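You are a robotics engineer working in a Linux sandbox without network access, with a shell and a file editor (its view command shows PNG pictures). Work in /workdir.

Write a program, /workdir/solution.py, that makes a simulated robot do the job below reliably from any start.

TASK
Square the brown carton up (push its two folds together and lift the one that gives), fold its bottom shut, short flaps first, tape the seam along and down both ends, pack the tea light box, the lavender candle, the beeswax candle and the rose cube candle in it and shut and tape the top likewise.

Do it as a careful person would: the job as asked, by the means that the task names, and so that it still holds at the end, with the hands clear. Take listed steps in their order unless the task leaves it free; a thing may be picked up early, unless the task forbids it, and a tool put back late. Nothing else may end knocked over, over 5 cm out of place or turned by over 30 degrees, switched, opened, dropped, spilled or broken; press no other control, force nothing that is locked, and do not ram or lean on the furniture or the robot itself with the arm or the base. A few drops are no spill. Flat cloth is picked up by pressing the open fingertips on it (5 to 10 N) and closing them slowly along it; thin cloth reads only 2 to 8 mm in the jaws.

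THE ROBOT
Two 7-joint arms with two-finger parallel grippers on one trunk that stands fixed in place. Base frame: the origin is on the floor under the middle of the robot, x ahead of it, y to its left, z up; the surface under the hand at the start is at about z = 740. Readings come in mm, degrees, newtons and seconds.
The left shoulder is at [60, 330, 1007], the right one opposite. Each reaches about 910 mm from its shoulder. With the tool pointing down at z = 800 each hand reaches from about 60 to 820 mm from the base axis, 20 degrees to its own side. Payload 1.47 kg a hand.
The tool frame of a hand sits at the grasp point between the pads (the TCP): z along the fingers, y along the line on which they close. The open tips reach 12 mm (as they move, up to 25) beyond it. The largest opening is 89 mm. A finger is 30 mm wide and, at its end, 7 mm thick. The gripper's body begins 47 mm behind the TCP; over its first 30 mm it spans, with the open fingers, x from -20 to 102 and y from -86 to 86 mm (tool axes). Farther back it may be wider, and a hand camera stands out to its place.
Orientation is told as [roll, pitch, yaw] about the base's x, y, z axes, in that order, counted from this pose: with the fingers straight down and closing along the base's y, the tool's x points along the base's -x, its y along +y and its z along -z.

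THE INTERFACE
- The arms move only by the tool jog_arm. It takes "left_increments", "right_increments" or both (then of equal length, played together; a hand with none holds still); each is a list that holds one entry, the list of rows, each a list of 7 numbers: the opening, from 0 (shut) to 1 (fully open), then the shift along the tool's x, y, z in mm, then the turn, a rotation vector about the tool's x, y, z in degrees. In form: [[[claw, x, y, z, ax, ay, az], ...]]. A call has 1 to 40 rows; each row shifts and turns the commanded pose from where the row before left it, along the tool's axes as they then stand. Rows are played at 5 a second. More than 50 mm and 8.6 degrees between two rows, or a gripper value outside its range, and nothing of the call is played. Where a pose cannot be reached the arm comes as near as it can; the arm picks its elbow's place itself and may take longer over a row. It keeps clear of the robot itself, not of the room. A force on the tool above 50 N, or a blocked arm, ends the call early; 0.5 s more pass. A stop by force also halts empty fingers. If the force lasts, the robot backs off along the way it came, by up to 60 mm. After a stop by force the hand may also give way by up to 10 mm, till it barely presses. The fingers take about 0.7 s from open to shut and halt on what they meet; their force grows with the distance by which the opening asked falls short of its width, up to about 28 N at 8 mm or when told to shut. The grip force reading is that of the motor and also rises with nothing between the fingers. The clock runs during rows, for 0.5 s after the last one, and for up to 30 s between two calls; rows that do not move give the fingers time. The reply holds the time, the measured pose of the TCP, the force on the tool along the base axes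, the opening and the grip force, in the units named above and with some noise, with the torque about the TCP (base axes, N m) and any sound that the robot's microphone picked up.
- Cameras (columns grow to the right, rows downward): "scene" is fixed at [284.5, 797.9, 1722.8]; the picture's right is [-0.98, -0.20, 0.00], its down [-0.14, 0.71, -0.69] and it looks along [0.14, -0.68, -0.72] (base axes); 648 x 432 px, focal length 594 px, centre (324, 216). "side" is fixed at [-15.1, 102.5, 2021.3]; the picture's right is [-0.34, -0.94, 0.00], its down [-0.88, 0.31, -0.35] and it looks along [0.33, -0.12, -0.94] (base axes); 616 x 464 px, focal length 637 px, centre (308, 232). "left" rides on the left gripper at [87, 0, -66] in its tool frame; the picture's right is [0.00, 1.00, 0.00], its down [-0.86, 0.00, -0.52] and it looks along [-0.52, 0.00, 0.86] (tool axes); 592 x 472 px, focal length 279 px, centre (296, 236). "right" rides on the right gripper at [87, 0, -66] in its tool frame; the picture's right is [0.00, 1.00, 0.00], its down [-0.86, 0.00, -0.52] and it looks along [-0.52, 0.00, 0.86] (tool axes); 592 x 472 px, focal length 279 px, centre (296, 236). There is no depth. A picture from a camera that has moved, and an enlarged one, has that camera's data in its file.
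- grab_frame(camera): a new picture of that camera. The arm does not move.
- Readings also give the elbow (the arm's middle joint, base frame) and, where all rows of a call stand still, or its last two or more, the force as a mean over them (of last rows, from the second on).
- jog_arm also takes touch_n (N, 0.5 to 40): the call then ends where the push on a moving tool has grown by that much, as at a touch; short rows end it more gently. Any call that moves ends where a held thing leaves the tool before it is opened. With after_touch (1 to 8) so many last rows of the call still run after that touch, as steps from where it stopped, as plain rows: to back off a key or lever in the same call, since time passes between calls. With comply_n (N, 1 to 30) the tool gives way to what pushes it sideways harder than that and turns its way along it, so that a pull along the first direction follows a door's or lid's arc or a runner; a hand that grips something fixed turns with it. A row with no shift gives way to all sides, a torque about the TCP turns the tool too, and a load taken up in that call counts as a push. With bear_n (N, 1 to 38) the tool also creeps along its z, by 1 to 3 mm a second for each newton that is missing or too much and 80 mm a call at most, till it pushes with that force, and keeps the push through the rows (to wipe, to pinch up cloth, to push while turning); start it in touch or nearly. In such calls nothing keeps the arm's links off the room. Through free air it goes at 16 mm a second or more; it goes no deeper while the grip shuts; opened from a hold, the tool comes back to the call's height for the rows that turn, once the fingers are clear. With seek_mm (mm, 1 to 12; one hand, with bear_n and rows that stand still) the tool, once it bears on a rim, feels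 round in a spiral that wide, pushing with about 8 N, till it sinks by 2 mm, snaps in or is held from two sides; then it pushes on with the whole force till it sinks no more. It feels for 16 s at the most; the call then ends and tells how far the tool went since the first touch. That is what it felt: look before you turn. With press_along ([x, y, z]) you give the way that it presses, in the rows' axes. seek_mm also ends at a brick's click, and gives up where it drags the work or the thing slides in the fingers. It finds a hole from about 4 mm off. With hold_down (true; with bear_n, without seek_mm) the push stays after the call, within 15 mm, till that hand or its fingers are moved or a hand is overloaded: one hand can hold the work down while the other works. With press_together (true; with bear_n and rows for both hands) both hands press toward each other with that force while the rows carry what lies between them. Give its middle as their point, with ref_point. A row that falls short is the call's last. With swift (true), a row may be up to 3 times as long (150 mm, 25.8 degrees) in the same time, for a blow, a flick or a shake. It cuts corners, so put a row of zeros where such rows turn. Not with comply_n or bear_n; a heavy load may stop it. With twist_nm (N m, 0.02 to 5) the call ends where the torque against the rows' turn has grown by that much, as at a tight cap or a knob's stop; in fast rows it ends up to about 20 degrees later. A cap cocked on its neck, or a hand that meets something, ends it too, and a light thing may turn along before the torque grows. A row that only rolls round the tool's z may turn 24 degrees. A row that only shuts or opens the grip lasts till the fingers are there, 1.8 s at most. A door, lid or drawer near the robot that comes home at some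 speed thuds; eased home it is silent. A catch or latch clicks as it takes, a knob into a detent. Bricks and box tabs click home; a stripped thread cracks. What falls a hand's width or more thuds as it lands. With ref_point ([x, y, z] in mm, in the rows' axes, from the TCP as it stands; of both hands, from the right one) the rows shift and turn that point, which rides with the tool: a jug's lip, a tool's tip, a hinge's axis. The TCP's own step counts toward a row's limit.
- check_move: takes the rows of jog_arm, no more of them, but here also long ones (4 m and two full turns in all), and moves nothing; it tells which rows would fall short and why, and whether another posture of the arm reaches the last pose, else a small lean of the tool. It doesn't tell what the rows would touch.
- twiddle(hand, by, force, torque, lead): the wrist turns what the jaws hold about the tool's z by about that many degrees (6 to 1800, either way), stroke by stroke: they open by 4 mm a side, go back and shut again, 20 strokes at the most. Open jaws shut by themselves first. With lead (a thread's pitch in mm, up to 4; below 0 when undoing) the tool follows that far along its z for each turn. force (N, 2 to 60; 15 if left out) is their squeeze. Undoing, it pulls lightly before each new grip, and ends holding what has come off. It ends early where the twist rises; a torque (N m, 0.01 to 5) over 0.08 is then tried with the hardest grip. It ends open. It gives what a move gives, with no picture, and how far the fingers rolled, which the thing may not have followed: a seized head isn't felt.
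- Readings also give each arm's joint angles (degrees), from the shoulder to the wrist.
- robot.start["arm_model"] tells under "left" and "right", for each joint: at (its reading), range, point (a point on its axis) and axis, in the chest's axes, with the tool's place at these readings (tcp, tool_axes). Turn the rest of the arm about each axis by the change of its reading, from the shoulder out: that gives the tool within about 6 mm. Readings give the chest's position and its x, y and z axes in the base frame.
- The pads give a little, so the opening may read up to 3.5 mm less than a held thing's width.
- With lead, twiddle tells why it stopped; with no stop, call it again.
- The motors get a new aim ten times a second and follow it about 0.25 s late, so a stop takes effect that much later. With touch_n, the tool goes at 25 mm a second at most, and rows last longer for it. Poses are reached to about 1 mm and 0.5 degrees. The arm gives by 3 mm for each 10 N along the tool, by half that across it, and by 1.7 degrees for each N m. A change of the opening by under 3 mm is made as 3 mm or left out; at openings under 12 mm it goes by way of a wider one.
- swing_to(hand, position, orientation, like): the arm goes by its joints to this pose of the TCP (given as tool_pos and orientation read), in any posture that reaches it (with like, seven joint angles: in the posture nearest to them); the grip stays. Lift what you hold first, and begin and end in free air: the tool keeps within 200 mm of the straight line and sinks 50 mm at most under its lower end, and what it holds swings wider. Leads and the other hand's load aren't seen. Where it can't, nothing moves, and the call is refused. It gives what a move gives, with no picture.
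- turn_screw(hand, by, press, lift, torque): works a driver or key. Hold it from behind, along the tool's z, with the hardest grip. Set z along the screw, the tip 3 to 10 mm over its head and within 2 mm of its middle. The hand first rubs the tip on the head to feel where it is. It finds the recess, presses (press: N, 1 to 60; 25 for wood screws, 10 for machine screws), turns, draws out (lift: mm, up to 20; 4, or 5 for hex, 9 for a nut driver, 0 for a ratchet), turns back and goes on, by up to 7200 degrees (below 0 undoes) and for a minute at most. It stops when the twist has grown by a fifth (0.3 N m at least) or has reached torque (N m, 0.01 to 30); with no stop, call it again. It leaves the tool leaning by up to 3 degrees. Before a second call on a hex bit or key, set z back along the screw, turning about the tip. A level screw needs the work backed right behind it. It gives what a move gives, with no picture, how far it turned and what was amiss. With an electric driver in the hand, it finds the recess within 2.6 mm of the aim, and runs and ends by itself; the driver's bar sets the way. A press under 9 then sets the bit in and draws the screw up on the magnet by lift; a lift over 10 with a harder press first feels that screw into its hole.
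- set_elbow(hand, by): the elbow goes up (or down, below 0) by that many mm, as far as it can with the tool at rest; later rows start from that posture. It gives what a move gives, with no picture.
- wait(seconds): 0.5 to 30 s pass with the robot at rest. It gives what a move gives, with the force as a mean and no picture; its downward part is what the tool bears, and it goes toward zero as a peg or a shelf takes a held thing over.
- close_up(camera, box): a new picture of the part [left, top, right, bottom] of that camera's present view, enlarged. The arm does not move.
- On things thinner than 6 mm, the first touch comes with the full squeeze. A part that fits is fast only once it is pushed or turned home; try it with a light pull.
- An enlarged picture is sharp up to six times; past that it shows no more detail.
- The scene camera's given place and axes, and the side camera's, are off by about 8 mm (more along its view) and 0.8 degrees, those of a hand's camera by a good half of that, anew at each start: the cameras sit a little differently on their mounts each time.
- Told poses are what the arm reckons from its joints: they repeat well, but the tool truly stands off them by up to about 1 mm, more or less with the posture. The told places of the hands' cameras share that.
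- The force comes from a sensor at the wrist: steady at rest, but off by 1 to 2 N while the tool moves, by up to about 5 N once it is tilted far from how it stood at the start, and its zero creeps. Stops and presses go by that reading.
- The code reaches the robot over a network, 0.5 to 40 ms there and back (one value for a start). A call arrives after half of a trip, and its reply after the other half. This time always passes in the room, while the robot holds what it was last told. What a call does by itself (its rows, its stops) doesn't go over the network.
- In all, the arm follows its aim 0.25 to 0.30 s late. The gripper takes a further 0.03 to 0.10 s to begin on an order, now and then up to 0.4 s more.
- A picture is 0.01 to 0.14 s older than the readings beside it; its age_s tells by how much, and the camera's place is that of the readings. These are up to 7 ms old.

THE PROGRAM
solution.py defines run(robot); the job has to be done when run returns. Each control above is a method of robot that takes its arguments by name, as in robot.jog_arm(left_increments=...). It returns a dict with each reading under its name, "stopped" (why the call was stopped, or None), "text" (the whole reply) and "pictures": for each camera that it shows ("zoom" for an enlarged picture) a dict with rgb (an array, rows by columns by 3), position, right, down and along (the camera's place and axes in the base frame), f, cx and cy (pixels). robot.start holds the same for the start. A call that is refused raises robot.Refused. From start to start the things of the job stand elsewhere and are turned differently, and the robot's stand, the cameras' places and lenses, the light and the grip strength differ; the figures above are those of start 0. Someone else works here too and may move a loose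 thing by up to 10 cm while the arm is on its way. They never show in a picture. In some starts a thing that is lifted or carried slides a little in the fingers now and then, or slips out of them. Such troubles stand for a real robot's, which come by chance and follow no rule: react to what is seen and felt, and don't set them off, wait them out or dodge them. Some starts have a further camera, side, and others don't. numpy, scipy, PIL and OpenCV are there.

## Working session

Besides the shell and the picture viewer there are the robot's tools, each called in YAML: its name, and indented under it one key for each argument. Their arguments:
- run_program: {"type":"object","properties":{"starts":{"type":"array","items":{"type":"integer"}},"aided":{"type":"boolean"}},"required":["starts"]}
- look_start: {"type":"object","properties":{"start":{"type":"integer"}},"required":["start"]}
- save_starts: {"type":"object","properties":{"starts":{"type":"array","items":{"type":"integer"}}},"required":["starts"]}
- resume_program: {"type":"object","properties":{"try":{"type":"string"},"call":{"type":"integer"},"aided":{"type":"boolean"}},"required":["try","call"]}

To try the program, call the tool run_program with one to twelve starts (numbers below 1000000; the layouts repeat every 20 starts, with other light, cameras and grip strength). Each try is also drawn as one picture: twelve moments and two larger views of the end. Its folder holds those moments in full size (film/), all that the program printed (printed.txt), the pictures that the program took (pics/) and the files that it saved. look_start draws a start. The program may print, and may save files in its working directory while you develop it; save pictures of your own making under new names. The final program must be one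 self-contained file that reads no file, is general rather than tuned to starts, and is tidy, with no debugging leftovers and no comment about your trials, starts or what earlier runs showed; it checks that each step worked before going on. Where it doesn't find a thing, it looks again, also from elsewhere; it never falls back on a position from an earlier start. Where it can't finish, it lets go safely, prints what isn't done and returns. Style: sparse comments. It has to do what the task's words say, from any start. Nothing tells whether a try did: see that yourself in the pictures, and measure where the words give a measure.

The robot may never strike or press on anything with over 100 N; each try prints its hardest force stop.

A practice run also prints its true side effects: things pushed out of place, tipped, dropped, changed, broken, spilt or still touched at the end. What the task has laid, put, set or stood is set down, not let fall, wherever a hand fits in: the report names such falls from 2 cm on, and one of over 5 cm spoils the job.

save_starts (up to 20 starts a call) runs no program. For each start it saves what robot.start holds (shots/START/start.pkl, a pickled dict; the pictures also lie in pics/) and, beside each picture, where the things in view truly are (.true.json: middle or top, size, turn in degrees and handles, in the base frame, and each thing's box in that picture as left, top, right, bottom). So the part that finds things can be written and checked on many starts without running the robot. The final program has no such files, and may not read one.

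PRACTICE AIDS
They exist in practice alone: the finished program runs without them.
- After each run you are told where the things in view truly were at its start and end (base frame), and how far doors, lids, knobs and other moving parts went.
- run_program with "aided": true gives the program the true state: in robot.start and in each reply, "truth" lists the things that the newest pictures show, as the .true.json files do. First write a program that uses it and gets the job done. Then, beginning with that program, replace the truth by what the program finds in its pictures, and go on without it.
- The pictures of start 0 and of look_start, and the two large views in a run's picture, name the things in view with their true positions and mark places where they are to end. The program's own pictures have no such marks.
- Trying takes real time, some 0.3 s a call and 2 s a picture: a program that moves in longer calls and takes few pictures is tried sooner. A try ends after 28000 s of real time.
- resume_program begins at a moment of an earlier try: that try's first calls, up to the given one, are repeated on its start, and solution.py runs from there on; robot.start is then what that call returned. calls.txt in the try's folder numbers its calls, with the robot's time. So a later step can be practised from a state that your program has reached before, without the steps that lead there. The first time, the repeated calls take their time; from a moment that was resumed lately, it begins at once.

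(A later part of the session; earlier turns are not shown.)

```bash
cd /workdir && cat src/10_core.py src/20_things.py
```

```text
"""Set up a flat carton, tape its bottom, pack four goods into it and tape its top."""
import copy
import functools
import itertools
import re

import cv2
import numpy as np
from scipy import ndimage
from scipy.optimize import least_squares
from scipy.spatial.distance import cdist
from scipy.spatial.transform import Rotation

X, Y, Z = np.eye(3)
DOWN = np.diag([-1.0, 1.0, -1.0])
HANDS = ("left", "right")
SIDE = {"left": 1.0, "right": -1.0}
OTHER = {"left": "right", "right": "left"}
SHOULDER = {hand: np.array([60, 330 * SIDE[hand], 1007]) for hand in HANDS}
SPAN = 89.0
TABLE = 740.0
HOME = {hand: (np.array([470, 330 * SIDE[hand], TABLE + 290]), np.diag([1.0, -1.0, -1.0])) for hand in HANDS}


class Trouble(Exception):
    """A step did not work out."""


class OutOfReach(Trouble):
    pass


class Slipped(Trouble):
    pass


# ---------------------------------------------------------------- geometry

def vec(*values):
    return np.array(values, float)


def unit(v):
    return np.asarray(v, float) / np.linalg.norm(v)


def sin(degrees):
    return np.sin(np.radians(degrees))


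def cos(degrees):
    return np.cos(np.radians(degrees))


def heading(v):
    return float(np.degrees(np.arctan2(v[1], v[0])))


def wrap(degrees, period=360.0):
    return (degrees + period / 2) % period - period / 2


def turn(axis, degrees):
    x, y, z = unit(axis)
    k = np.array([[0, -z, y], [z, 0, -x], [-y, x, 0]])
    return np.eye(3) + sin(degrees) * k + (1 - cos(degrees)) * k @ k


def rotvec(R):
    return Rotation.from_matrix(R).as_rotvec(degrees=True)


def from_rotvec(v):
    return Rotation.from_rotvec(v, degrees=True).as_matrix()


def tool_axes(z, x):
    z = unit(z)
    x = unit(x - z * (z @ x))
    return np.column_stack([x, np.cross(z, x), z])


def leaning(x, toward, tilt):
    """Tool axes of a hand that points down, its wrist leaning toward a level direction."""
    return tool_axes(-Z * cos(tilt) - toward * sin(tilt), x)


def level(degrees):
    return vec(cos(degrees), sin(degrees), 0)


def tip(opening):
    """How far the fingertips reach beyond the TCP."""
    return np.sqrt(55 ** 2 - (opening / 2 - 9) ** 2) - 30


def against(point, normal, R, opening):
    """Pose and opening that set the fingertips on a surface."""
    stand_off = 15 * abs(normal @ R[:, 0]) + (opening / 2 + 7) * abs(normal @ R[:, 1])
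    return point + normal * stand_off - R[:, 2] * tip(opening), R, opening


def reach(hand, points):
    """Level distance from the hand's shoulder."""
    return np.linalg.norm((points - SHOULDER[hand])[..., :2], axis=-1)


def lean_and_yaw(R):
    axis = np.cross(-Z, R[:, 2])
    lean = axis * np.degrees(np.arctan2(np.linalg.norm(axis), -R[2, 2])) / max(np.linalg.norm(axis), 1e-9)
    return lean, heading(from_rotvec(-lean) @ R[:, 0])


class Chain:
    """Kinematics of one arm, for many postures at once."""

    def __init__(self, model, chest):
        self.at = np.array(model["at"])
        self.low, self.high = np.array(model["range"], float).T
        self.low[3] = 25.0
        self.points = np.array(model["point"]) + chest
        self.axes = np.array([unit(a) for a in model["axis"]])
        self.skews = [np.cross(np.eye(3), axis) for axis in self.axes]
        self.tcp = np.array(model["tcp"]) + chest
        self.tool = Rotation.from_matrix(np.array(model["tool_axes"]).T).as_matrix()

    def forward(self, Q):
        R, t = np.tile(np.eye(3), (len(Q), 1, 1)), np.zeros((len(Q), 3))
        points, axes = [], []
        for point, axis, k, angle in zip(self.points, self.axes, self.skews, (Q - self.at).T[..., None, None]):
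            points.append(R @ point + t)
            axes.append(R @ axis)
            R = R @ (np.eye(3) + sin(angle) * k + (1 - cos(angle)) * (k @ k))
            t = points[-1] - R @ point
        return R @ self.tcp + t, R @ self.tool, np.stack(points, 1), np.stack(axes, 1)

    def solve(self, p, R, Q, steps):
        """The postures nearest to Q that reach the pose, and how much play each of them has."""
        for _ in range(steps):
            here, turned, points, axes = self.forward(Q)
            error = np.c_[(p - here) / 300, Rotation.from_matrix(R @ turned.transpose(0, 2, 1)).as_rotvec()]
            J = np.concatenate([np.cross(axes, here[:, None] - points) / 300, axes], 2)
            metric = J.transpose(0, 2, 1) @ J + 1e-4 * np.eye(6)
            step = np.degrees(J @ np.linalg.solve(metric, error[..., None]))[..., 0]
            Q = np.clip(Q + step * 25 / np.maximum(np.abs(step).max(1, keepdims=True), 25), self.low, self.high)
        shoulder, elbow, wrist = points[:, 1], points[:, 3], points[:, 5]
        play = np.c_[Q - self.low, self.high - Q, (np.linalg.norm(wrist - shoulder, axis=1) - 222) / 2,
                     (elbow[:, 2] - shoulder[:, 2] + 30) / 4, (wrist[:, 2] - TABLE - 100) / 2, 0.6 * np.abs(Q[:, 5]),
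                     200 * np.sqrt(np.linalg.eigvalsh(metric)[:, 0]) - 20].min(1)
        return Q, np.where(np.linalg.norm(error, axis=1) < 5e-3, play, -50.0)

    def postures(self, p, R):
        seeds = np.random.default_rng(0).uniform(self.low, self.high, (240, 7)) * vec(0.6, 0.5, 0.4, 1, 0.8, 0.5, 0.7)
        Q, play = self.solve(p, R, seeds, 35)
        return Q[(play > 10) & (np.abs(Q[:, 2]) < 95) & (Q[:, 5] > 0)]

    def rehearse(self, Q, rows):
        """The least play along these rows, from each posture."""
        least = np.full(len(Q), 30.0)
        for p, R, _ in rows:
            live = np.flatnonzero(least > -20)
            if len(live):
                after, play = self.solve(p, R, Q[live], 3)
                least[live] = np.min([least[live], play, 60 - 2 * np.abs(after - Q[live]).max(1)], 0)
                Q[live] = after
        return least


# ---------------------------------------------------------------- motion

class Path:
    """Rows for one hand, as absolute poses and openings."""

    def __init__(self, hand, p, R, grip):
        self.hand, self.p, self.R, self.grip = hand, p, R, grip
        self.rows = []

    def row(self, p=None, R=None, opening=None):
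        self.p = self.p if p is None else np.array(p, float)
        self.R = self.R if R is None else R
        self.grip = self.grip if opening is None else float(np.clip(opening / SPAN, 0, 1))
        self.rows.append((self.p, self.R, self.grip))
        return self

    def count(self, p, R, speed):
        angle = np.linalg.norm(rotvec(self.R.T @ R))
        return int(max(1, np.ceil(5 * np.linalg.norm(p - self.p) / speed), np.ceil(angle / 8)))

    def to(self, p=None, R=None, opening=None, speed=200.0, rows=None):
        p0, R0 = self.p, self.R
        p = p0 if p is None else np.array(p, float)
        R = R0 if R is None else R
        n = max(rows or 1, self.count(p, R, speed))
        v = rotvec(R0.T @ R)
        for f in np.arange(1, n + 1) / n:
            self.row(p0 + f * (p - p0), R0 @ from_rotvec(f * v), opening)
        return self

    def by(self, shift, **options):
        return self.to(self.p + shift, **options)

    def over(self, p, R, opening=None, floor=None, speed=220.0):
        """Travel no lower than floor(pose), turning the way that keeps the wrist off its stop."""
        p0, shoulder = self.p, SHOULDER[self.hand]
        (lean0, yaw0), (lean1, yaw1) = lean_and_yaw(self.R), lean_and_yaw(R)
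        middles = [heading(q - shoulder) + 40 * SIDE[self.hand] for q in (p0, p)]
        yaw0, yaw1 = (middle + wrap(yaw - middle) for middle, yaw in zip(middles, (yaw0, yaw1)))
        angle = abs(yaw1 - yaw0) + np.linalg.norm(lean1 - lean0)
        n = int(max(5 * np.linalg.norm(p - p0) / speed, angle / 8)) + 1
        for f in np.linspace(0, 1, n + 1):
            q = p0 + f * (p - p0)
            axes = from_rotvec(lean0 + f * (lean1 - lean0)) @ tool_axes(-Z, level(yaw0 + f * (yaw1 - yaw0)))
            q[2] = max(q[2], floor(q, axes))
            self.to(q, axes, opening if f else None, speed)
        return self.to(p, speed=speed)

    def rest(self, rows, opening=None):
        for _ in range(rows):
            self.row(opening=opening)
        return self


class Body:
    """The robot, with the poses last commanded to its hands."""

    def __init__(self, robot):
        self.robot = robot
        self.last, self.heard = robot.start, []
        chest = np.array(self.last["chest position"])
        self.chain = {h: Chain(self.last["arm_model"][h], chest) for h in HANDS}
        self.at_home = {h: self.chain[h].postures(*HOME[h]) for h in HANDS}
        self.zero = {h: np.zeros(3) for h in HANDS}
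        self.aim = {h: self.pose(h) for h in HANDS}
        self.grip = {h: min(1.0, self.opening(h) / SPAN) for h in HANDS}

    def pose(self, hand):
        R = Rotation.from_euler("xyz", self.last[hand + "_orientation"], degrees=True).as_matrix()
        return np.array(self.last[hand + "_tool_pos"]), R @ DOWN

    def force(self, hand):
        return np.array(self.last[hand + "_wrist_force"]) - self.zero[hand]

    def opening(self, hand):
        return self.last[hand + "_opening"]

    def grips(self, hand, width):
        return self.opening(hand) > width - 2.5 and self.last[hand + "_gripper_force"] > 1.5

    def joints(self, hand):
        return np.array(self.last[hand + "_joint angles"])

    def take(self, reply):
        self.last = reply
        self.heard += re.findall(r"\w+", reply.get("heard") or "")

    def wait(self, seconds=0.5):
        self.take(self.robot.wait(seconds=seconds))

    def tare(self, *hands):
        """With these hands in free air: zero their force readings and take up their poses."""
        self.wait()
        for hand in hands:
            self.zero[hand] = np.array(self.last[hand + "_wrist_force"])
            self.aim[hand] = self.pose(hand)

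    def unloaded(self, hand):
        p, R = self.pose(hand)
        return p - vec(0.5, 0.7, 0.4) * self.force(hand), R

    def path(self, hand):
        return Path(hand, *self.aim[hand], self.grip[hand])

    def play(self, *paths, **options):
        """Play paths together; returns why they were cut short, or None."""
        total = max(len(path.rows) for path in paths)
        for path in paths:
            path.rest(total - len(path.rows))
        self.played = 0
        while self.played < total:
            increments = {}
            for path in paths:
                (p0, R0), rows = self.aim[path.hand], []
                for p, R, grip in path.rows[self.played:self.played + 40]:
                    rows.append([float(v) for v in (grip, *(R0.T @ (p - p0)), *rotvec(R0.T @ R))])
                    p0, R0, self.grip[path.hand] = p, R, grip
                self.aim[path.hand] = p0, R0
                increments[path.hand + "_increments"] = [rows]
            self.take(self.robot.jog_arm(**increments, **options))
            stopped = self.last["stopped"]
            row = re.search(r"row (\d+)", stopped or "")
            self.played += int(row.group(1)) if row else len(rows)
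            if not stopped and any(self.astray(path.hand) for path in paths):
                self.wait()
                if any(self.astray(path.hand) for path in paths):
                    stopped = "fell short"
                    note(f"SHORT {[(h, self.aim[h][0], self.unloaded(h)[0] - self.aim[h][0], rotvec(self.aim[h][1].T @ self.pose(h)[1]), self.joints(h), self.force(h)) for h in HANDS if self.astray(h)]} {self.played}/{total}".replace("array", ""))
            if stopped:
                self.wait()
                self.aim = {hand: self.unloaded(hand) for hand in HANDS}
                return stopped
        return None

    def astray(self, hand):
        (p, R), (p0, R0) = self.unloaded(hand), self.aim[hand]
        load = np.linalg.norm(self.force(hand))
        return np.linalg.norm(p - p0) > 6 + 0.5 * load or np.linalg.norm(rotvec(R0.T @ R)) > 4 + 0.2 * load

    def swing(self, hand, p, R, postures):
        """Go by the joints to a pose, in the first of these postures that the robot accepts."""
        angles = Rotation.from_matrix(R @ DOWN).as_euler("xyz", degrees=True)
        for like in postures[:8]:
            if np.abs(like - self.joints(hand)).max() < 3:
                return
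            try:
                self.take(self.robot.swing_to(hand=hand, position=[float(v) for v in p],
                                              orientation=angles.tolist(), like=like.tolist()))
            except self.robot.Refused:
                continue
            self.tare(hand)
            return
        raise Trouble(f"the {hand} arm cannot change its posture")

    def glide(self, hand, posture):
        """Go straight through joint space, in short swings."""
        start = self.joints(hand)
        for q in np.linspace(start, posture, int(np.abs(posture - start).max() / 45) + 2)[1:]:
            p, R = self.chain[hand].forward(q[None])[:2]
            self.swing(hand, p[0], R[0], [q])

    def ease(self, path):
        """How much play the arm can have along a path from home, and the postures to begin in, best first."""
        now = self.joints(path.hand)
        Q = np.vstack([now, self.at_home[path.hand]])
        play = self.chain[path.hand].rehearse(Q.copy(), path.rows)
        order = np.argsort(np.abs(Q - now).max(1) / 40 + np.abs(Q[:, [0, 2, 4]]).max(1) / 20 - np.minimum(play, 20))
        return play[order[0]], Q[order]

    def at_ease(self, path):
        now = self.joints(path.hand)
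        return abs(now[2]) < 45 and self.chain[path.hand].rehearse(now[None], path.rows)[0] > 18

    def limber(self, paths, merits=(0,), least=0):
        """Of paths with falling merits, choose one that its arm follows well and take the posture for it; returns its index."""
        score, best = -np.inf, None
        for k, (merit, path) in enumerate(zip(merits, paths)):
            if score >= merit + 18:
                break
            play, postures = self.ease(path)
            if play >= least and merit + min(play, 18) > score:
                score, best = merit + min(play, 18), (k, path.hand, postures)
        if best is None:
            raise OutOfReach("out of the arms' reach")
        k, hand, postures = best
        note(f"limber {hand} [{int(score - merits[k])}] {k} {int(merits[k])} {postures[0].round()}", score - merits[k] < 14)
        self.swing(hand, *HOME[hand], postures)
        return k

    def unwind(self, hand):
        Q = self.at_home[hand]
        self.swing(hand, *HOME[hand], Q[np.argsort(np.abs(Q[:, [0, 2, 4]]).max(1))])


# ---------------------------------------------------------------- things

CARD, LONG, SHORT, DEEP, FLAP = 3.5, 95.0, 65.0, 50.75, 65.3
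GOODS = {"tea": (82, 42, 36), "rose": (43, 43, 34), "lavender": (57, 57, 38), "beeswax": (50, 50, 31)}
PERIOD = {"carton": 180, "gun": 360, "tea": 180, "rose": 90, "lavender": 0, "beeswax": 0}
HUB, ROLLER = vec(130, 27.7, 29), vec(235, -30, 29)
GUN_TILT, NOSE = 30, 247
GUN_GRIP = vec(48, 0, 29), leaning(X, -X, GUN_TILT)
GUN_BALLS = np.array([(-45, 0, 29, 22), (130, 29, 29, 62), (225, -20, 29, 38)], float)
# How the tape gun can rest: its roll about its length, its pitch and the height of its handle.
UPRIGHT, OVERTURNED, *ON_EDGE = RESTS = (0, 0, 29), (180, 0, 29), (90, -7, 18), (-90, -22, 32), (-90, 49, 170)


def hand_balls(p, R, opening, load=()):
    """Middles and radii of balls that fill the hand and its load."""
    y, end = opening / 2, tip(opening)
    finger = np.array([(8, y + 3, end - 6, 7), (-8, y + 3, end - 6, 7), (0, y + 6, end - 28, 15),
                       (0, y + 19, end - 58, 15), (0, 41 + 0.7 * y, end - 77, 15), (3, 24, -76, 30), (0, 14, -125, 39)])
    balls = np.vstack([finger, finger * vec(1, -1, 1, 1), (-33, 0, -104, 27), (91, 0, -84, 21), (60, 0, -115, 15),
                       (0, 0, -190, 45), (0, 0, -260, 55), *load])
    return p + balls[:, :3] @ R.T, balls[:, 3]


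class Solid:
    """A cuboid or, if round, a cylinder about its third axis."""

    def __init__(self, middle, size, axes=np.eye(3), round=False):
        self.middle, self.half, self.axes, self.round = vec(*middle), vec(*size) / 2, axes, round
        ring = [level(a) for a in range(0, 360, 15)] if round else [(1, 1, 0), (-1, 1, 0), (-1, -1, 0), (1, -1, 0)]
        low, high = (self.middle + (ring + side * Z) * self.half @ axes.T for side in (-1, 1))
        self.corners = np.vstack([low, high])
        self.edges = [*zip(low, np.roll(low, 1, 0)), *zip(high, np.roll(high, 1, 0)), *([] if round else zip(low, high))]

    def distance(self, points, dimensions=3):
        local = np.abs((points - self.middle) @ self.axes)
        if self.round:
            local[..., 0], local[..., 1] = np.hypot(local[..., 0], local[..., 1]), 0
        return np.linalg.norm(np.maximum(local - self.half, 0)[..., :dimensions], axis=-1)

    def blocks(self, eye, points):
        faces = np.array([level(a) for a in range(0, 360, 15 if self.round else 90)] + [Z, -Z])
        normals = faces / (self.half - 0.6) @ self.axes.T
        near, far = normals @ (eye - self.middle) - 1, (points - self.middle) @ normals.T - 1
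        crossing = near / (near - far + 1e-9)
        return np.where(near > far, crossing, 0).max(1) < np.where(near <= far, crossing, 1).min(1)

    def scatter(self, count, margin):
        points = np.random.default_rng(1).uniform(-1, 1, (count, 3))
        points = points[np.hypot(*points.T[:2]) < (1 if self.round else 2)]
        return self.middle + points * (self.half + margin) @ self.axes.T


class Thing:
    """Something on the table, made of solids in its own axes u, v, z."""

    def __init__(self, name, p, yaw):
        self.name, self.colour, self.period = name, name, PERIOD[name]
        self.place(p, yaw)

    def place(self, p, yaw):
        self.p, self.yaw, self.axes = vec(p[0], p[1], TABLE), float(yaw), turn(Z, yaw)
        self.u, self.v = self.axes.T[:2]
        return self

    def but(self, **changes):
        other = copy.copy(self)
        vars(other).update(changes)
        return other.place(other.p, other.yaw)

    def adopt(self, other):
        return self.place(other.p, self.yaw + self.twist(other))

    def twist(self, other):
        return wrap(other.yaw - self.yaw, self.period) if self.period else 0.0

    def apart(self, other):
        return np.linalg.norm(other.p - self.p) + abs(self.twist(other)) * (0.5 if self.name in GOODS else 2)

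    def solids(self):
        size = GOODS[self.name]
        return [Solid(Z * size[2] / 2, size, round=not self.period)]

    def coloured(self):
        """The colours that the thing is known by, and the parts that have them."""
        return {self.colour: self.solids()}

    def bulk(self):
        return self.solids()

    def core(self):
        return self.bulk()[0]

    def at(self, u, v, z=0.0):
        return self.p + self.u * u + self.v * v + Z * z

    def local(self, points):
        return (points - self.p) @ self.axes

    def distance(self, points):
        return np.min([solid.distance(self.local(points)) for solid in self.bulk()], 0)

    def gap(self, points):
        """Level distance of points from the footprint."""
        return np.min([solid.distance(self.local(points), 2) for solid in self.bulk()], 0)

    def zone_gap(self, points, *zones):
        """Level distance of points from rectangles (middle and size) in the thing's axes."""
        return np.min([Solid((u, v, 0), (*size, 0)).distance(self.local(points), 2) for u, v, *size in zones], 0)

    def outline(self):
        points = [np.linspace(a, b, int(np.linalg.norm(b - a) / 20) + 1, endpoint=False)
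                  for solid in self.bulk() for a, b in solid.edges[:len(solid.corners) // 2]]
        return self.p + np.vstack(points) @ self.axes.T


class Gun(Thing):
    """The tape gun: its handle toward -u and, when upright, its roll on top of its plate and toward v."""

    def __init__(self, p, yaw):
        super().__init__("gun", p, yaw)
        self.rest = UPRIGHT

    def attitude(self):
        return turn(Y, self.rest[1]) @ turn(X, self.rest[0])

    def part(self, middle, size, spin=0, round=False):
        axes = self.attitude()
        return Solid(axes @ (middle - Z * UPRIGHT[2]) + Z * self.rest[2], size, axes @ turn(Z, spin), round)

    def solids(self):
        plate = [self.part((108, 12, 1), (106, 58, 2))] * (self.rest != UPRIGHT)
        return [self.part((7, 0, 29), (128, 20, 26)), self.part(HUB, (108, 108, 48), round=True),
                self.part(HUB, (75, 75, 49), round=True), self.part(ROLLER, (24, 24, 50), round=True), *plate]

    def coloured(self):
        handle, roll = self.solids()[:2]
        if self.rest == UPRIGHT:
            return {"gun": [handle, self.part(HUB + Z * 23, (75, 75, 3), round=True)]}
        if self.rest == OVERTURNED:
            return {"gun": [self.part((-13, 0, 29), (102, 20, 26)), self.part((129, 51, 6), (48, 18, 3))]}
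        return {"gun": [handle], "roll": [handle, roll]}

    def bulk(self):
        solids = self.solids() + [self.part((170, -14, 29), (150, 40, 54), -12)]
        return [Solid(solid.middle, np.ptp(solid.corners, axis=0)) for solid in solids] if self.rest in ON_EDGE else solids

    def core(self):
        return self.solids()[1] if self.rest == UPRIGHT else self.coloured()["gun"][0]


class Carton(Thing):
    """At pitch 0 it lies with its bottom toward -v. Flap angles count inward, long and short flaps in turn."""

    def __init__(self, p, yaw):
        super().__init__("carton", p, yaw)
        self.shear, self.pitch, self.bottom, self.top = 2.0, 0, (0, 0, 0, 0), (0, 0, 0, 0)

    def solids(self):
        return carton_panels(self.shear, self.pitch, self.bottom, self.top)[:-1]

    def bulk(self):
        return carton_panels(self.shear, self.pitch, self.bottom, self.top)[-1:]

    def distance(self, points):
        return np.min([solid.distance(self.local(points)) for solid in self.solids()], 0)

    def contains(self, thing):
        return self.pitch == -270 and (np.abs(self.local(thing.p))[:2] < (LONG, SHORT)).all()

    def waist(self):
        return self.solids()[1].middle[2]

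    def rim(self):
        return self.waist() + DEEP

    def height(self):
        return 2 * self.bulk()[0].half[2]

    def upper_end(self):
        return "bottom" if self.pitch == -90 else "top"

    def upper_flaps(self):
        return getattr(self, self.upper_end())


@functools.lru_cache(256)
def carton_panels(shear, pitch, bottom, top):
    """Four walls, four bottom flaps, four top flaps and the cuboid round them all."""
    slant, pitch, panels = X * cos(shear) + Z * sin(shear), turn(X, pitch), []
    walls = [(-slant * SHORT, X), (X * LONG, slant), (slant * SHORT, -X), (-X * LONG, -slant)]
    for end, angles in ((0, (0, 0, 0, 0)), (-1, bottom), (1, top)):
        for (middle, along), angle, short in zip(walls, angles, (0, 1, 0, 1)):
            out, width, deep = np.cross(Y, along), 2 * (SHORT if short else LONG), DEEP - 4.2 * short
            up = Y * (end or 1) * cos(angle) - out * sin(angle)
            middle = middle + out * CARD / 2 + Y * end * deep + up * abs(end) * FLAP / 2
            size = (width - 8 * short, FLAP, CARD) if end else (width, 2 * deep, CARD)
            panels.append((pitch @ middle, size, pitch @ np.column_stack([along, up, np.cross(along, up)])))
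    low, high = (np.array([middle + side * np.abs(axes) @ size / 2 for middle, size, axes in panels]) for side in (-1, 1))
    low, high = low.min(0), high.max(0)
    panels.append(((low + high) / 2, high - low, np.eye(3)))
    return [Solid(middle - Z * low[2], size, axes) for middle, size, axes in panels]
```

```bash
cd /workdir && cat src/30_bench.py
```

```text
# ---------------------------------------------------------------- moving about the table

STATION, HEADING = vec(485, -125, TABLE), -70.0
# Viewpoints of both hands: x, distance from the middle of the work, heading of the camera's side, tilt.
SURVEY = ((540, 155, 20, 0), (500, 250, 90, -31), (470, 155, 80, 0), (430, 155, 120, -10))
SEARCH = ((360, 340, 90, -20), (640, 340, 60, -20), (650, 170, 45, -15), (340, 180, 90, 0))
LIKE = 0.35
SQUARE = 72


class Bench:
    """What lies on the table, and ways for the hands among it."""

    def __init__(self, robot):
        self.body = Body(robot)
        self.eyes = Eyes(self.body)
        self.box = Carton(STATION, HEADING)
        self.loose = {"gun": Gun(STATION, 0)} | {name: Thing(name, STATION, 0) for name in GOODS}
        self.table = self.station = self.bed = self.gun_place = self.looked = None
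        self.held, self.taken, self.taken_at, self.doubts = {}, None, None, []

    def floor(self, p, R, load=()):
        """Lowest safe height of a travelling TCP."""
        if self.table is None:
            return HOME["left"][0][2]
        balls, radii = hand_balls(p, R, SPAN, load)
        heights = self.box.height() - 8 * np.maximum(self.box.gap(balls) - radii - 23, 0)
        heights = np.maximum(heights, self.table.height(balls, radii))
        return TABLE + np.max(heights + radii + 28 - (balls - p)[:, 2])

    def laden(self, p, R):
        return self.floor(p, R) + 25

    def room(self, p, R, opening, but):
        """How near the hand comes to the things on the table on its way down to a pose."""
        balls, radii = hand_balls(p + Z * np.arange(0, 91, 15)[:, None, None], R, opening)
        gaps = [thing.distance(balls) for thing in (self.box, *self.loose.values()) if thing is not but]
        gaps.append(self.table.gap("tall", balls) + 0.4 * (balls[..., 2] - TABLE))
        return np.min(gaps - radii)

    def play(self, *paths, **options):
        stopped = self.body.play(*paths, **options)
        for hand, width in list(self.held.items()):
            if not self.body.grips(hand, width):
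                del self.held[hand]
                self.body.play(self.body.path(hand).rest(3, width + 9))
                raise Slipped(f"the {self.taken.name} has slipped out of the fingers")
        return stopped

    def drive(self, *paths, **options):
        """Like play, but a contact that ends on the way is no reason to stop."""
        while True:
            stopped = self.play(*paths, **options)
            if not stopped or "left the tool" not in stopped:
                return stopped
            done = min(self.body.played, len(paths[0].rows) - 1)
            for path in paths:
                p, R, grip = path.rows[done]
                path.rows = self.body.path(path.hand).to(p, R, grip * SPAN, rows=3).rows + path.rows[done + 1:]

    def push(self, *paths, **options):
        stopped = self.drive(*paths, **options)
        if stopped:
            raise Trouble(stopped)

    def travel(self, hand, p, R, opening=None):
        return self.body.path(hand).over(p, R, opening, self.floor)

    def both(self, *stages, speed=60.0, **options):
        """Move both hands in step through stages, each a function of the hand."""
        paths = [self.body.path(hand) for hand in HANDS]
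        for stage in stages:
            goals = [stage(hand) for hand in HANDS]
            rows = max(path.count(*goal[:2], speed) for path, goal in zip(paths, goals))
            for path, goal in zip(paths, goals):
                path.to(*goal, speed=speed, rows=rows)
        self.push(*[path.rest(2) for path in paths], **options)

    def tour(self, hand, *poses):
        """A path through these poses and home."""
        path = self.travel(hand, *poses[0])
        for pose in poses[1:]:
            path.to(*pose)
        return path.over(*HOME[hand], floor=self.floor)

    def park(self, *hands):
        away = [hand for hand in hands if np.linalg.norm(self.body.aim[hand][0] - HOME[hand][0]) > 5]
        if away:
            self.push(*[self.travel(hand, *HOME[hand]).rest(1) for hand in away])

    def has_made_way(self, hand):
        offset = self.body.aim[hand][0] - HOME[hand][0]
        return offset[1] * SIDE[hand] > 5 and abs(offset[2]) < 10

    def retire(self, *hands):
        """Take hands home, the higher one first unless it has made way; by the joints from where they get no further."""
        for hand in sorted(hands, key=lambda hand: (self.has_made_way(hand), -self.body.aim[hand][0][2])):
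            self.drive(self.travel(hand, *HOME[hand]).rest(1))
        for hand in hands:
            self.body.unwind(hand)

    def gather(self, *stages, lookout=None):
        """Ready both arms for these stages, look at the carton and go to the first stage."""
        body, lookout = self.body, lookout or self.overlook

        def tour(hand):
            return self.tour(hand, *[stage(hand) for stage in (lookout, *stages, self.overlook)])

        def hover(p, R, opening):
            return vec(p[0], p[1], max(p[2], self.floor(p, R), TABLE + self.box.height() + 45)), R, opening

        cramped = [hand for hand in HANDS if not body.at_ease(tour(hand))]
        self.park(*cramped)
        for hand in cramped:
            body.limber([tour(hand)])
        if self.looked is not body.last:
            self.inspect(15, lookout)
        if self.intruders():
            raise Trouble("something lies in the way")
        self.push(*[self.travel(hand, *hover(*stages[0](hand))).rest(2) for hand in HANDS])
        self.both(stages[0], speed=25, touch_n=10)
        body.tare(*HANDS)

    def grasp(self, hand, thing, pose, width, squeeze):
        """Look at a thing from above and take it in the hand; the pose is a function of where it lies."""
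        body, (p, R) = self.body, pose(thing)
        self.push(self.travel(hand, p + Z * 90, R, max(width + 18, 50)).rest(2))
        p, R = pose(thing.adopt(self.follow(thing, [self.eyes.view(hand)], 15)))
        self.push(body.path(hand).to(p + Z * 40, R, speed=120).rest(1))
        if self.touch_down(hand, 5, p) > 4:
            raise Trouble(f"the fingers do not get round the {thing.name}")
        self.push(body.path(hand).rest(5, width - squeeze))
        if abs(body.opening(hand) - width - 1) > 3.5:
            self.push(body.path(hand).rest(4, width + 25))
            raise Trouble(f"the {thing.name} is not between the fingers")
        self.held[hand], self.taken, self.taken_at = width, thing, (p, R)
        away = level(heading(p - self.box.p)) * 20 * (self.box.gap(thing.outline()).min() < 12)
        self.push(body.path(hand).by(Z * 5, speed=25).by(away + Z * 5, speed=30).by(Z * 60, speed=80).rest(1))

    def touch_down(self, hand, force, *points, beyond=0.0):
        """Lower a hand through points until it is stopped for good; returns how far above the last one that is."""
        body, height = self.body, np.inf
        body.tare(hand)
        for _ in range(6):
            before, path = height, body.path(hand)
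            for point in points:
                if point[2] + beyond < path.p[2]:
                    path.to(point + Z * beyond, speed=25)
            touched = self.play(path.to(points[-1] - Z * beyond, speed=9), touch_n=force)
            height = body.pose(hand)[0][2] - points[-1][2]
            note(f"touch {bool(touched)} {height:.1f} {body.force(hand)}", touched and height > 3)
            if not touched or height < 3 or before - height < 1.5:
                break
        return height

    def release(self, hand, opening):
        body = self.body
        self.push(body.path(hand).to(body.pose(hand)[0], speed=20))
        del self.held[hand]
        self.push(body.path(hand).rest(4, opening).by(-body.aim[hand][1][:, 2] * 25, speed=30).by(Z * 30, speed=80))

    def put_back(self):
        """Set whatever is still held down where it was taken."""
        for hand, width in list(self.held.items()):
            p, R = self.taken_at

            def floor(q, axes):
                return max(self.laden(q, axes), p[2] + min(1.5 * np.linalg.norm((q - p)[:2]), 340))

            if not self.has_made_way(OTHER[hand]):
                self.retire(OTHER[hand])
            self.push(self.body.path(hand).over(p + Z * 60, R, floor=floor, speed=120).rest(1))
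            self.touch_down(hand, 3, p, beyond=7)
            self.release(hand, width + 20)

    def bear(self, hand, direction, force, give):
        """Creep along a direction until the hand presses with that force."""
        body = self.body
        for _ in range(7):
            missing = force + body.force(hand) @ direction
            if abs(missing) < 0.12 * force:
                return
            self.push(body.path(hand).by(direction * np.clip(missing * give, -5, 5), speed=12).rest(2))
        raise Trouble("the carton does not bear the hand")

    # ------------------------------------------------------------ looking

    def scan(self, viewpoints):
        views = []
        for x, y, yaw, tilt in viewpoints:
            paths = []
            for hand in HANDS:
                side = level(yaw * SIDE[hand])
                paths.append(self.travel(hand, vec(x, y * SIDE[hand] - 130, TABLE + 310), leaning(side, side, tilt), SPAN))
            self.push(*[path.rest(2) for path in paths])
            views += [self.eyes.view(hand) for hand in HANDS]
        return views

    def survey(self, *things):
        """Look the table over for these things, from further places if need be; returns the pictures."""
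        for hand in HANDS:
            self.body.unwind(hand)
        views = self.scan(SURVEY)
        if self.table is None:
            self.eyes.calibrate(views)
        missing = [thing for thing in things if not self.pick_out(thing, views)]
        if missing:
            views += self.scan(SEARCH)
        for thing in missing:
            if not self.pick_out(thing, views):
                raise Trouble(f"the {thing.name} is not found")
        return views

    def pick_out(self, thing, views):
        """Find a thing in the likeliest of the shapes that it may have now; returns whether it is found."""
        changes = [{"rest": rest} for rest in RESTS] if thing.name == "gun" else [{}] + self.doubts * (thing is self.box)
        shapes, scores = [thing.but(**change) for change in changes], []
        for shape in shapes:
            if thing is self.box or max(scores, default=0) < 2 * LIKE:
                scores.append(discover(shape, views))
        found = shapes[np.argmax(scores)]
        note(f"found {thing.name} {np.array(scores) * 100} {error(found)}", self.table or max(scores) < 0.55)
        if max(scores) > LIKE:
            self.update(thing, found)
            vars(thing).update(vars(found.place(thing.p, thing.yaw)))
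        return max(scores) > LIKE

    def take_stock(self):
        """Find the carton and all that is still loose."""
        body, things = self.body, (self.box, *self.loose.values())
        if self.table is None:
            self.push(*[body.path(hand).by(Z * max(0, TABLE + 330 - body.aim[hand][0][2])).rest(1) for hand in HANDS])
            self.table = Table(self.survey(*things), things)
            self.gun_place = self.loose["gun"].but()
            self.station = self.choose_station()
        else:
            self.put_back()
            self.retire(*HANDS)
            self.survey(*things)
        self.taken, self.doubts = None, []
        if self.box.shear < SQUARE:
            self.bed = self.choose_bed() if self.box.shear < 10 else self.box.but()

    def overlook(self, hand):
        out = -self.box.u * SIDE[hand]
        p, R = self.box.p + out * 170 + Z * max(self.box.height() + 110, 220), leaning(out, out, 15)
        wrist = p - R[:, 2] * 270 - SHOULDER[hand]
        return p - level(heading(wrist)) * max(np.linalg.norm(wrist) - 650, 0), R, SPAN

    def inspect(self, slack=40, lookout=None):
        """Look at the carton from either end and bring its pose up to date; returns the pictures."""
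        self.push(*[self.travel(hand, *(lookout or self.overlook)(hand)).rest(2) for hand in HANDS])
        views = [self.eyes.view(hand) for hand in HANDS]
        self.box.adopt(self.follow(self.box, views, slack))
        self.looked = self.body.last
        for thing in self.loose.values():
            found = thing.but()
            if vacated(thing, views) and fit(found, views, 112, 42) > LIKE + 0.2 and found.apart(thing) > 12:
                note(f"NOTICED {thing.name} {found.apart(thing):.0f} {error(found)}")
                self.update(thing, found)
        return views

    def update(self, thing, found):
        if thing.name == "gun" and thing is not self.taken and found.apart(thing) > 25:
            self.gun_place = found.but()
        thing.adopt(found)

    @staticmethod
    def follow(thing, views, slack):
        found, score = sighting(thing, views)
        note(f"see {thing.name} {score:.2f} {found.apart(thing):.0f} {error(found)}")
        if score < LIKE or found.apart(thing) > slack:
            raise Trouble(f"the {thing.name} is not where it was")
        return found

    # ------------------------------------------------------------ finding room

    def choose_station(self):
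        """The place for the carton that is easy to reach and has the most room."""
        def cost(station):
            base, flaps = (station.but(shear=90, pitch=pitch).outline() for pitch in (-90, 0))
            hands = np.array([station.at(u, 180) for u in (-120, -60, 0, 120)])
            short = [25 - self.table.gap("edge", base).min(), 20 - self.table.gap("clutter", flaps).min(),
                     10 - self.table.gap("tall", hands).min()]
            inside = {name: self.work_gap(station, name, thing.outline()) == 0 for name, thing in self.loose.items()}
            crowd = 12 * sum(map(np.any, inside.values())) + 150 * inside["gun"].any() + 5 * inside["gun"].sum()
            return 4 * np.maximum(short, 0).sum() + crowd + np.sum(((station.p - STATION)[:2] / (8, 14)) ** 2)

        return min((Carton(STATION + (x, y, 0), HEADING) for x in range(-20, 31, 10) for y in range(-50, 31, 10)), key=cost)

    def choose_bed(self):
        """Where to square the carton: where it lies, unless the hands have no room or reach there."""
        def cost(bed):
            tips, rim = np.array([bed.at(-175, 0), bed.at(185, 35), bed.at(185, -35)]), bed.outline()
            short = [240 - reach("left", bed.at(-313, 0)), reach("left", bed.at(-130, 0)) - 640,
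                     278 - reach("right", bed.at(200, 0)), reach("right", bed.at(230, 0)) - 630,
                     20 - self.table.gap("edge", tips).min(), 25 - self.table.gap("clutter", tips).min(),
                     70 - self.table.gap("tall", tips).min()]
            if bed.apart(self.box):
                short += [8, 10 - self.table.gap("clutter", rim).min()]
            gun = self.loose["gun"]
            crowd = sum(12 for thing in self.loose.values() if self.bed_gap(bed, thing.outline()).min() == 0)
            return 8 * np.maximum(short, 0).sum() + crowd + 6 * (self.bed_gap(bed, gun.outline()) == 0).sum() + bed.apart(self.box) / 2

        return min((self.box.but(p=self.box.p + (x, y, 0), yaw=self.box.yaw + spin)
                    for x in range(-120, 121, 20) for y in range(-120, 121, 20) for spin in (-16, -8, 0, 8, 16)), key=cost)

    @staticmethod
    def bed_gap(bed, points):
        return bed.zone_gap(points, (-185, 0, 80, 110), (180, 0, 54, 140), (0, 0, 332, 244))

    @staticmethod
    def work_gap(station, name, points):
        if name == "gun":
            return station.zone_gap(points, (0, 0, 370, 250))
        return station.zone_gap(points, (0, 0, 250, 336), (-130, 35, 80, 250), (130, -30, 80, 230))

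    def keep_out(self, name, points):
        """Distance of points of a loose thing from where the hands and the carton have to go next."""
        gaps = [np.maximum(self.box.gap(points) - 6, 0)]
        if self.box.shear < SQUARE:
            gaps.append(self.bed_gap(self.bed, points))
        elif self.box.apart(self.station) > 25 and name != "gun":
            gaps.append(self.station.zone_gap(points, (0, 0, 250, 270)))
        else:
            gaps.append(self.work_gap(self.station, name, points))
        if name == "gun":
            gaps.append(np.maximum(reach("right", points) - 285, 0))
        return np.min(gaps, 0)

    def intruders(self):
        return [thing for name, thing in self.loose.items()
                if not self.box.contains(thing) and self.keep_out(name, thing.outline()).min() == 0]

    def free_spot(self, thing, *teams):
        """The thing as it would lie at the nearest place that is out of the way and handy for one team of hands."""
        gun = thing.name == "gun"
        places = GRID[::2, ::2].reshape(-1, 3)
        places = places[np.linalg.norm(places - thing.p, axis=1) < (160 if gun else 600)]
        least, wanted = ((6, 0, 8, -40, 15, 20), (12, 12, 20, 0, 30, 50)) if gun else ((6, 0, 20, 2, 20, 35), (15, 15, 40, 25, 40, 80))

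        def effort(hand, alone):
            x, y, _ = (places - SHOULDER[hand]).T
            inward = np.degrees(np.arctan2(-y * SIDE[hand], x))
            here = np.maximum(np.abs(reach(hand, places) - 490), 8 * (inward - 40))
            return np.maximum(here, reach(hand, thing.p) * alone - 530)

        strain = np.min([np.max([effort(hand, len(team) == 1) for hand in team], 0) for team in teams], 0)
        berth, options = {"gun": 25, "carton": 45 * (self.box.shear >= SQUARE and not gun)}, []
        for spin in (0, 90) if thing.name == "tea" else (0,):
            points = thing.but(yaw=thing.yaw + spin).outline() + (places - thing.p)[:, None]
            others = np.min([other.gap(points) - berth.get(other.name, 0)
                             for other in (self.box, *self.loose.values()) if other.name != thing.name], 0)
            gaps = [self.keep_out(thing.name, points), self.work_gap(self.station, thing.name, points), others]
            gaps = np.min(gaps + [self.table.gap(kind, points) for kind in ("edge", "clutter", "tall")], 2).T
            cost = np.linalg.norm(places - thing.p, axis=1) / 2 + spin + 3 * np.maximum(wanted - gaps, 0).sum(1)
            cost += 300 * (gaps[:, 1] < 5) + 4 * np.maximum(strain - 140, 0)
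            cost[(gaps < least).any(1) | (strain > 260)] = np.inf
            options.append((cost.min(), spin, places[cost.argmin()]))
        cost, spin, p = min(options)
        if np.isinf(cost):
            raise Trouble(f"there is no room for the {thing.name}")
        note(f"spot {thing.name} {thing.p[:2].round()} -> {p[:2]} {spin} {cost:.0f}")
        return thing.but(p=p, yaw=thing.yaw + spin)
```

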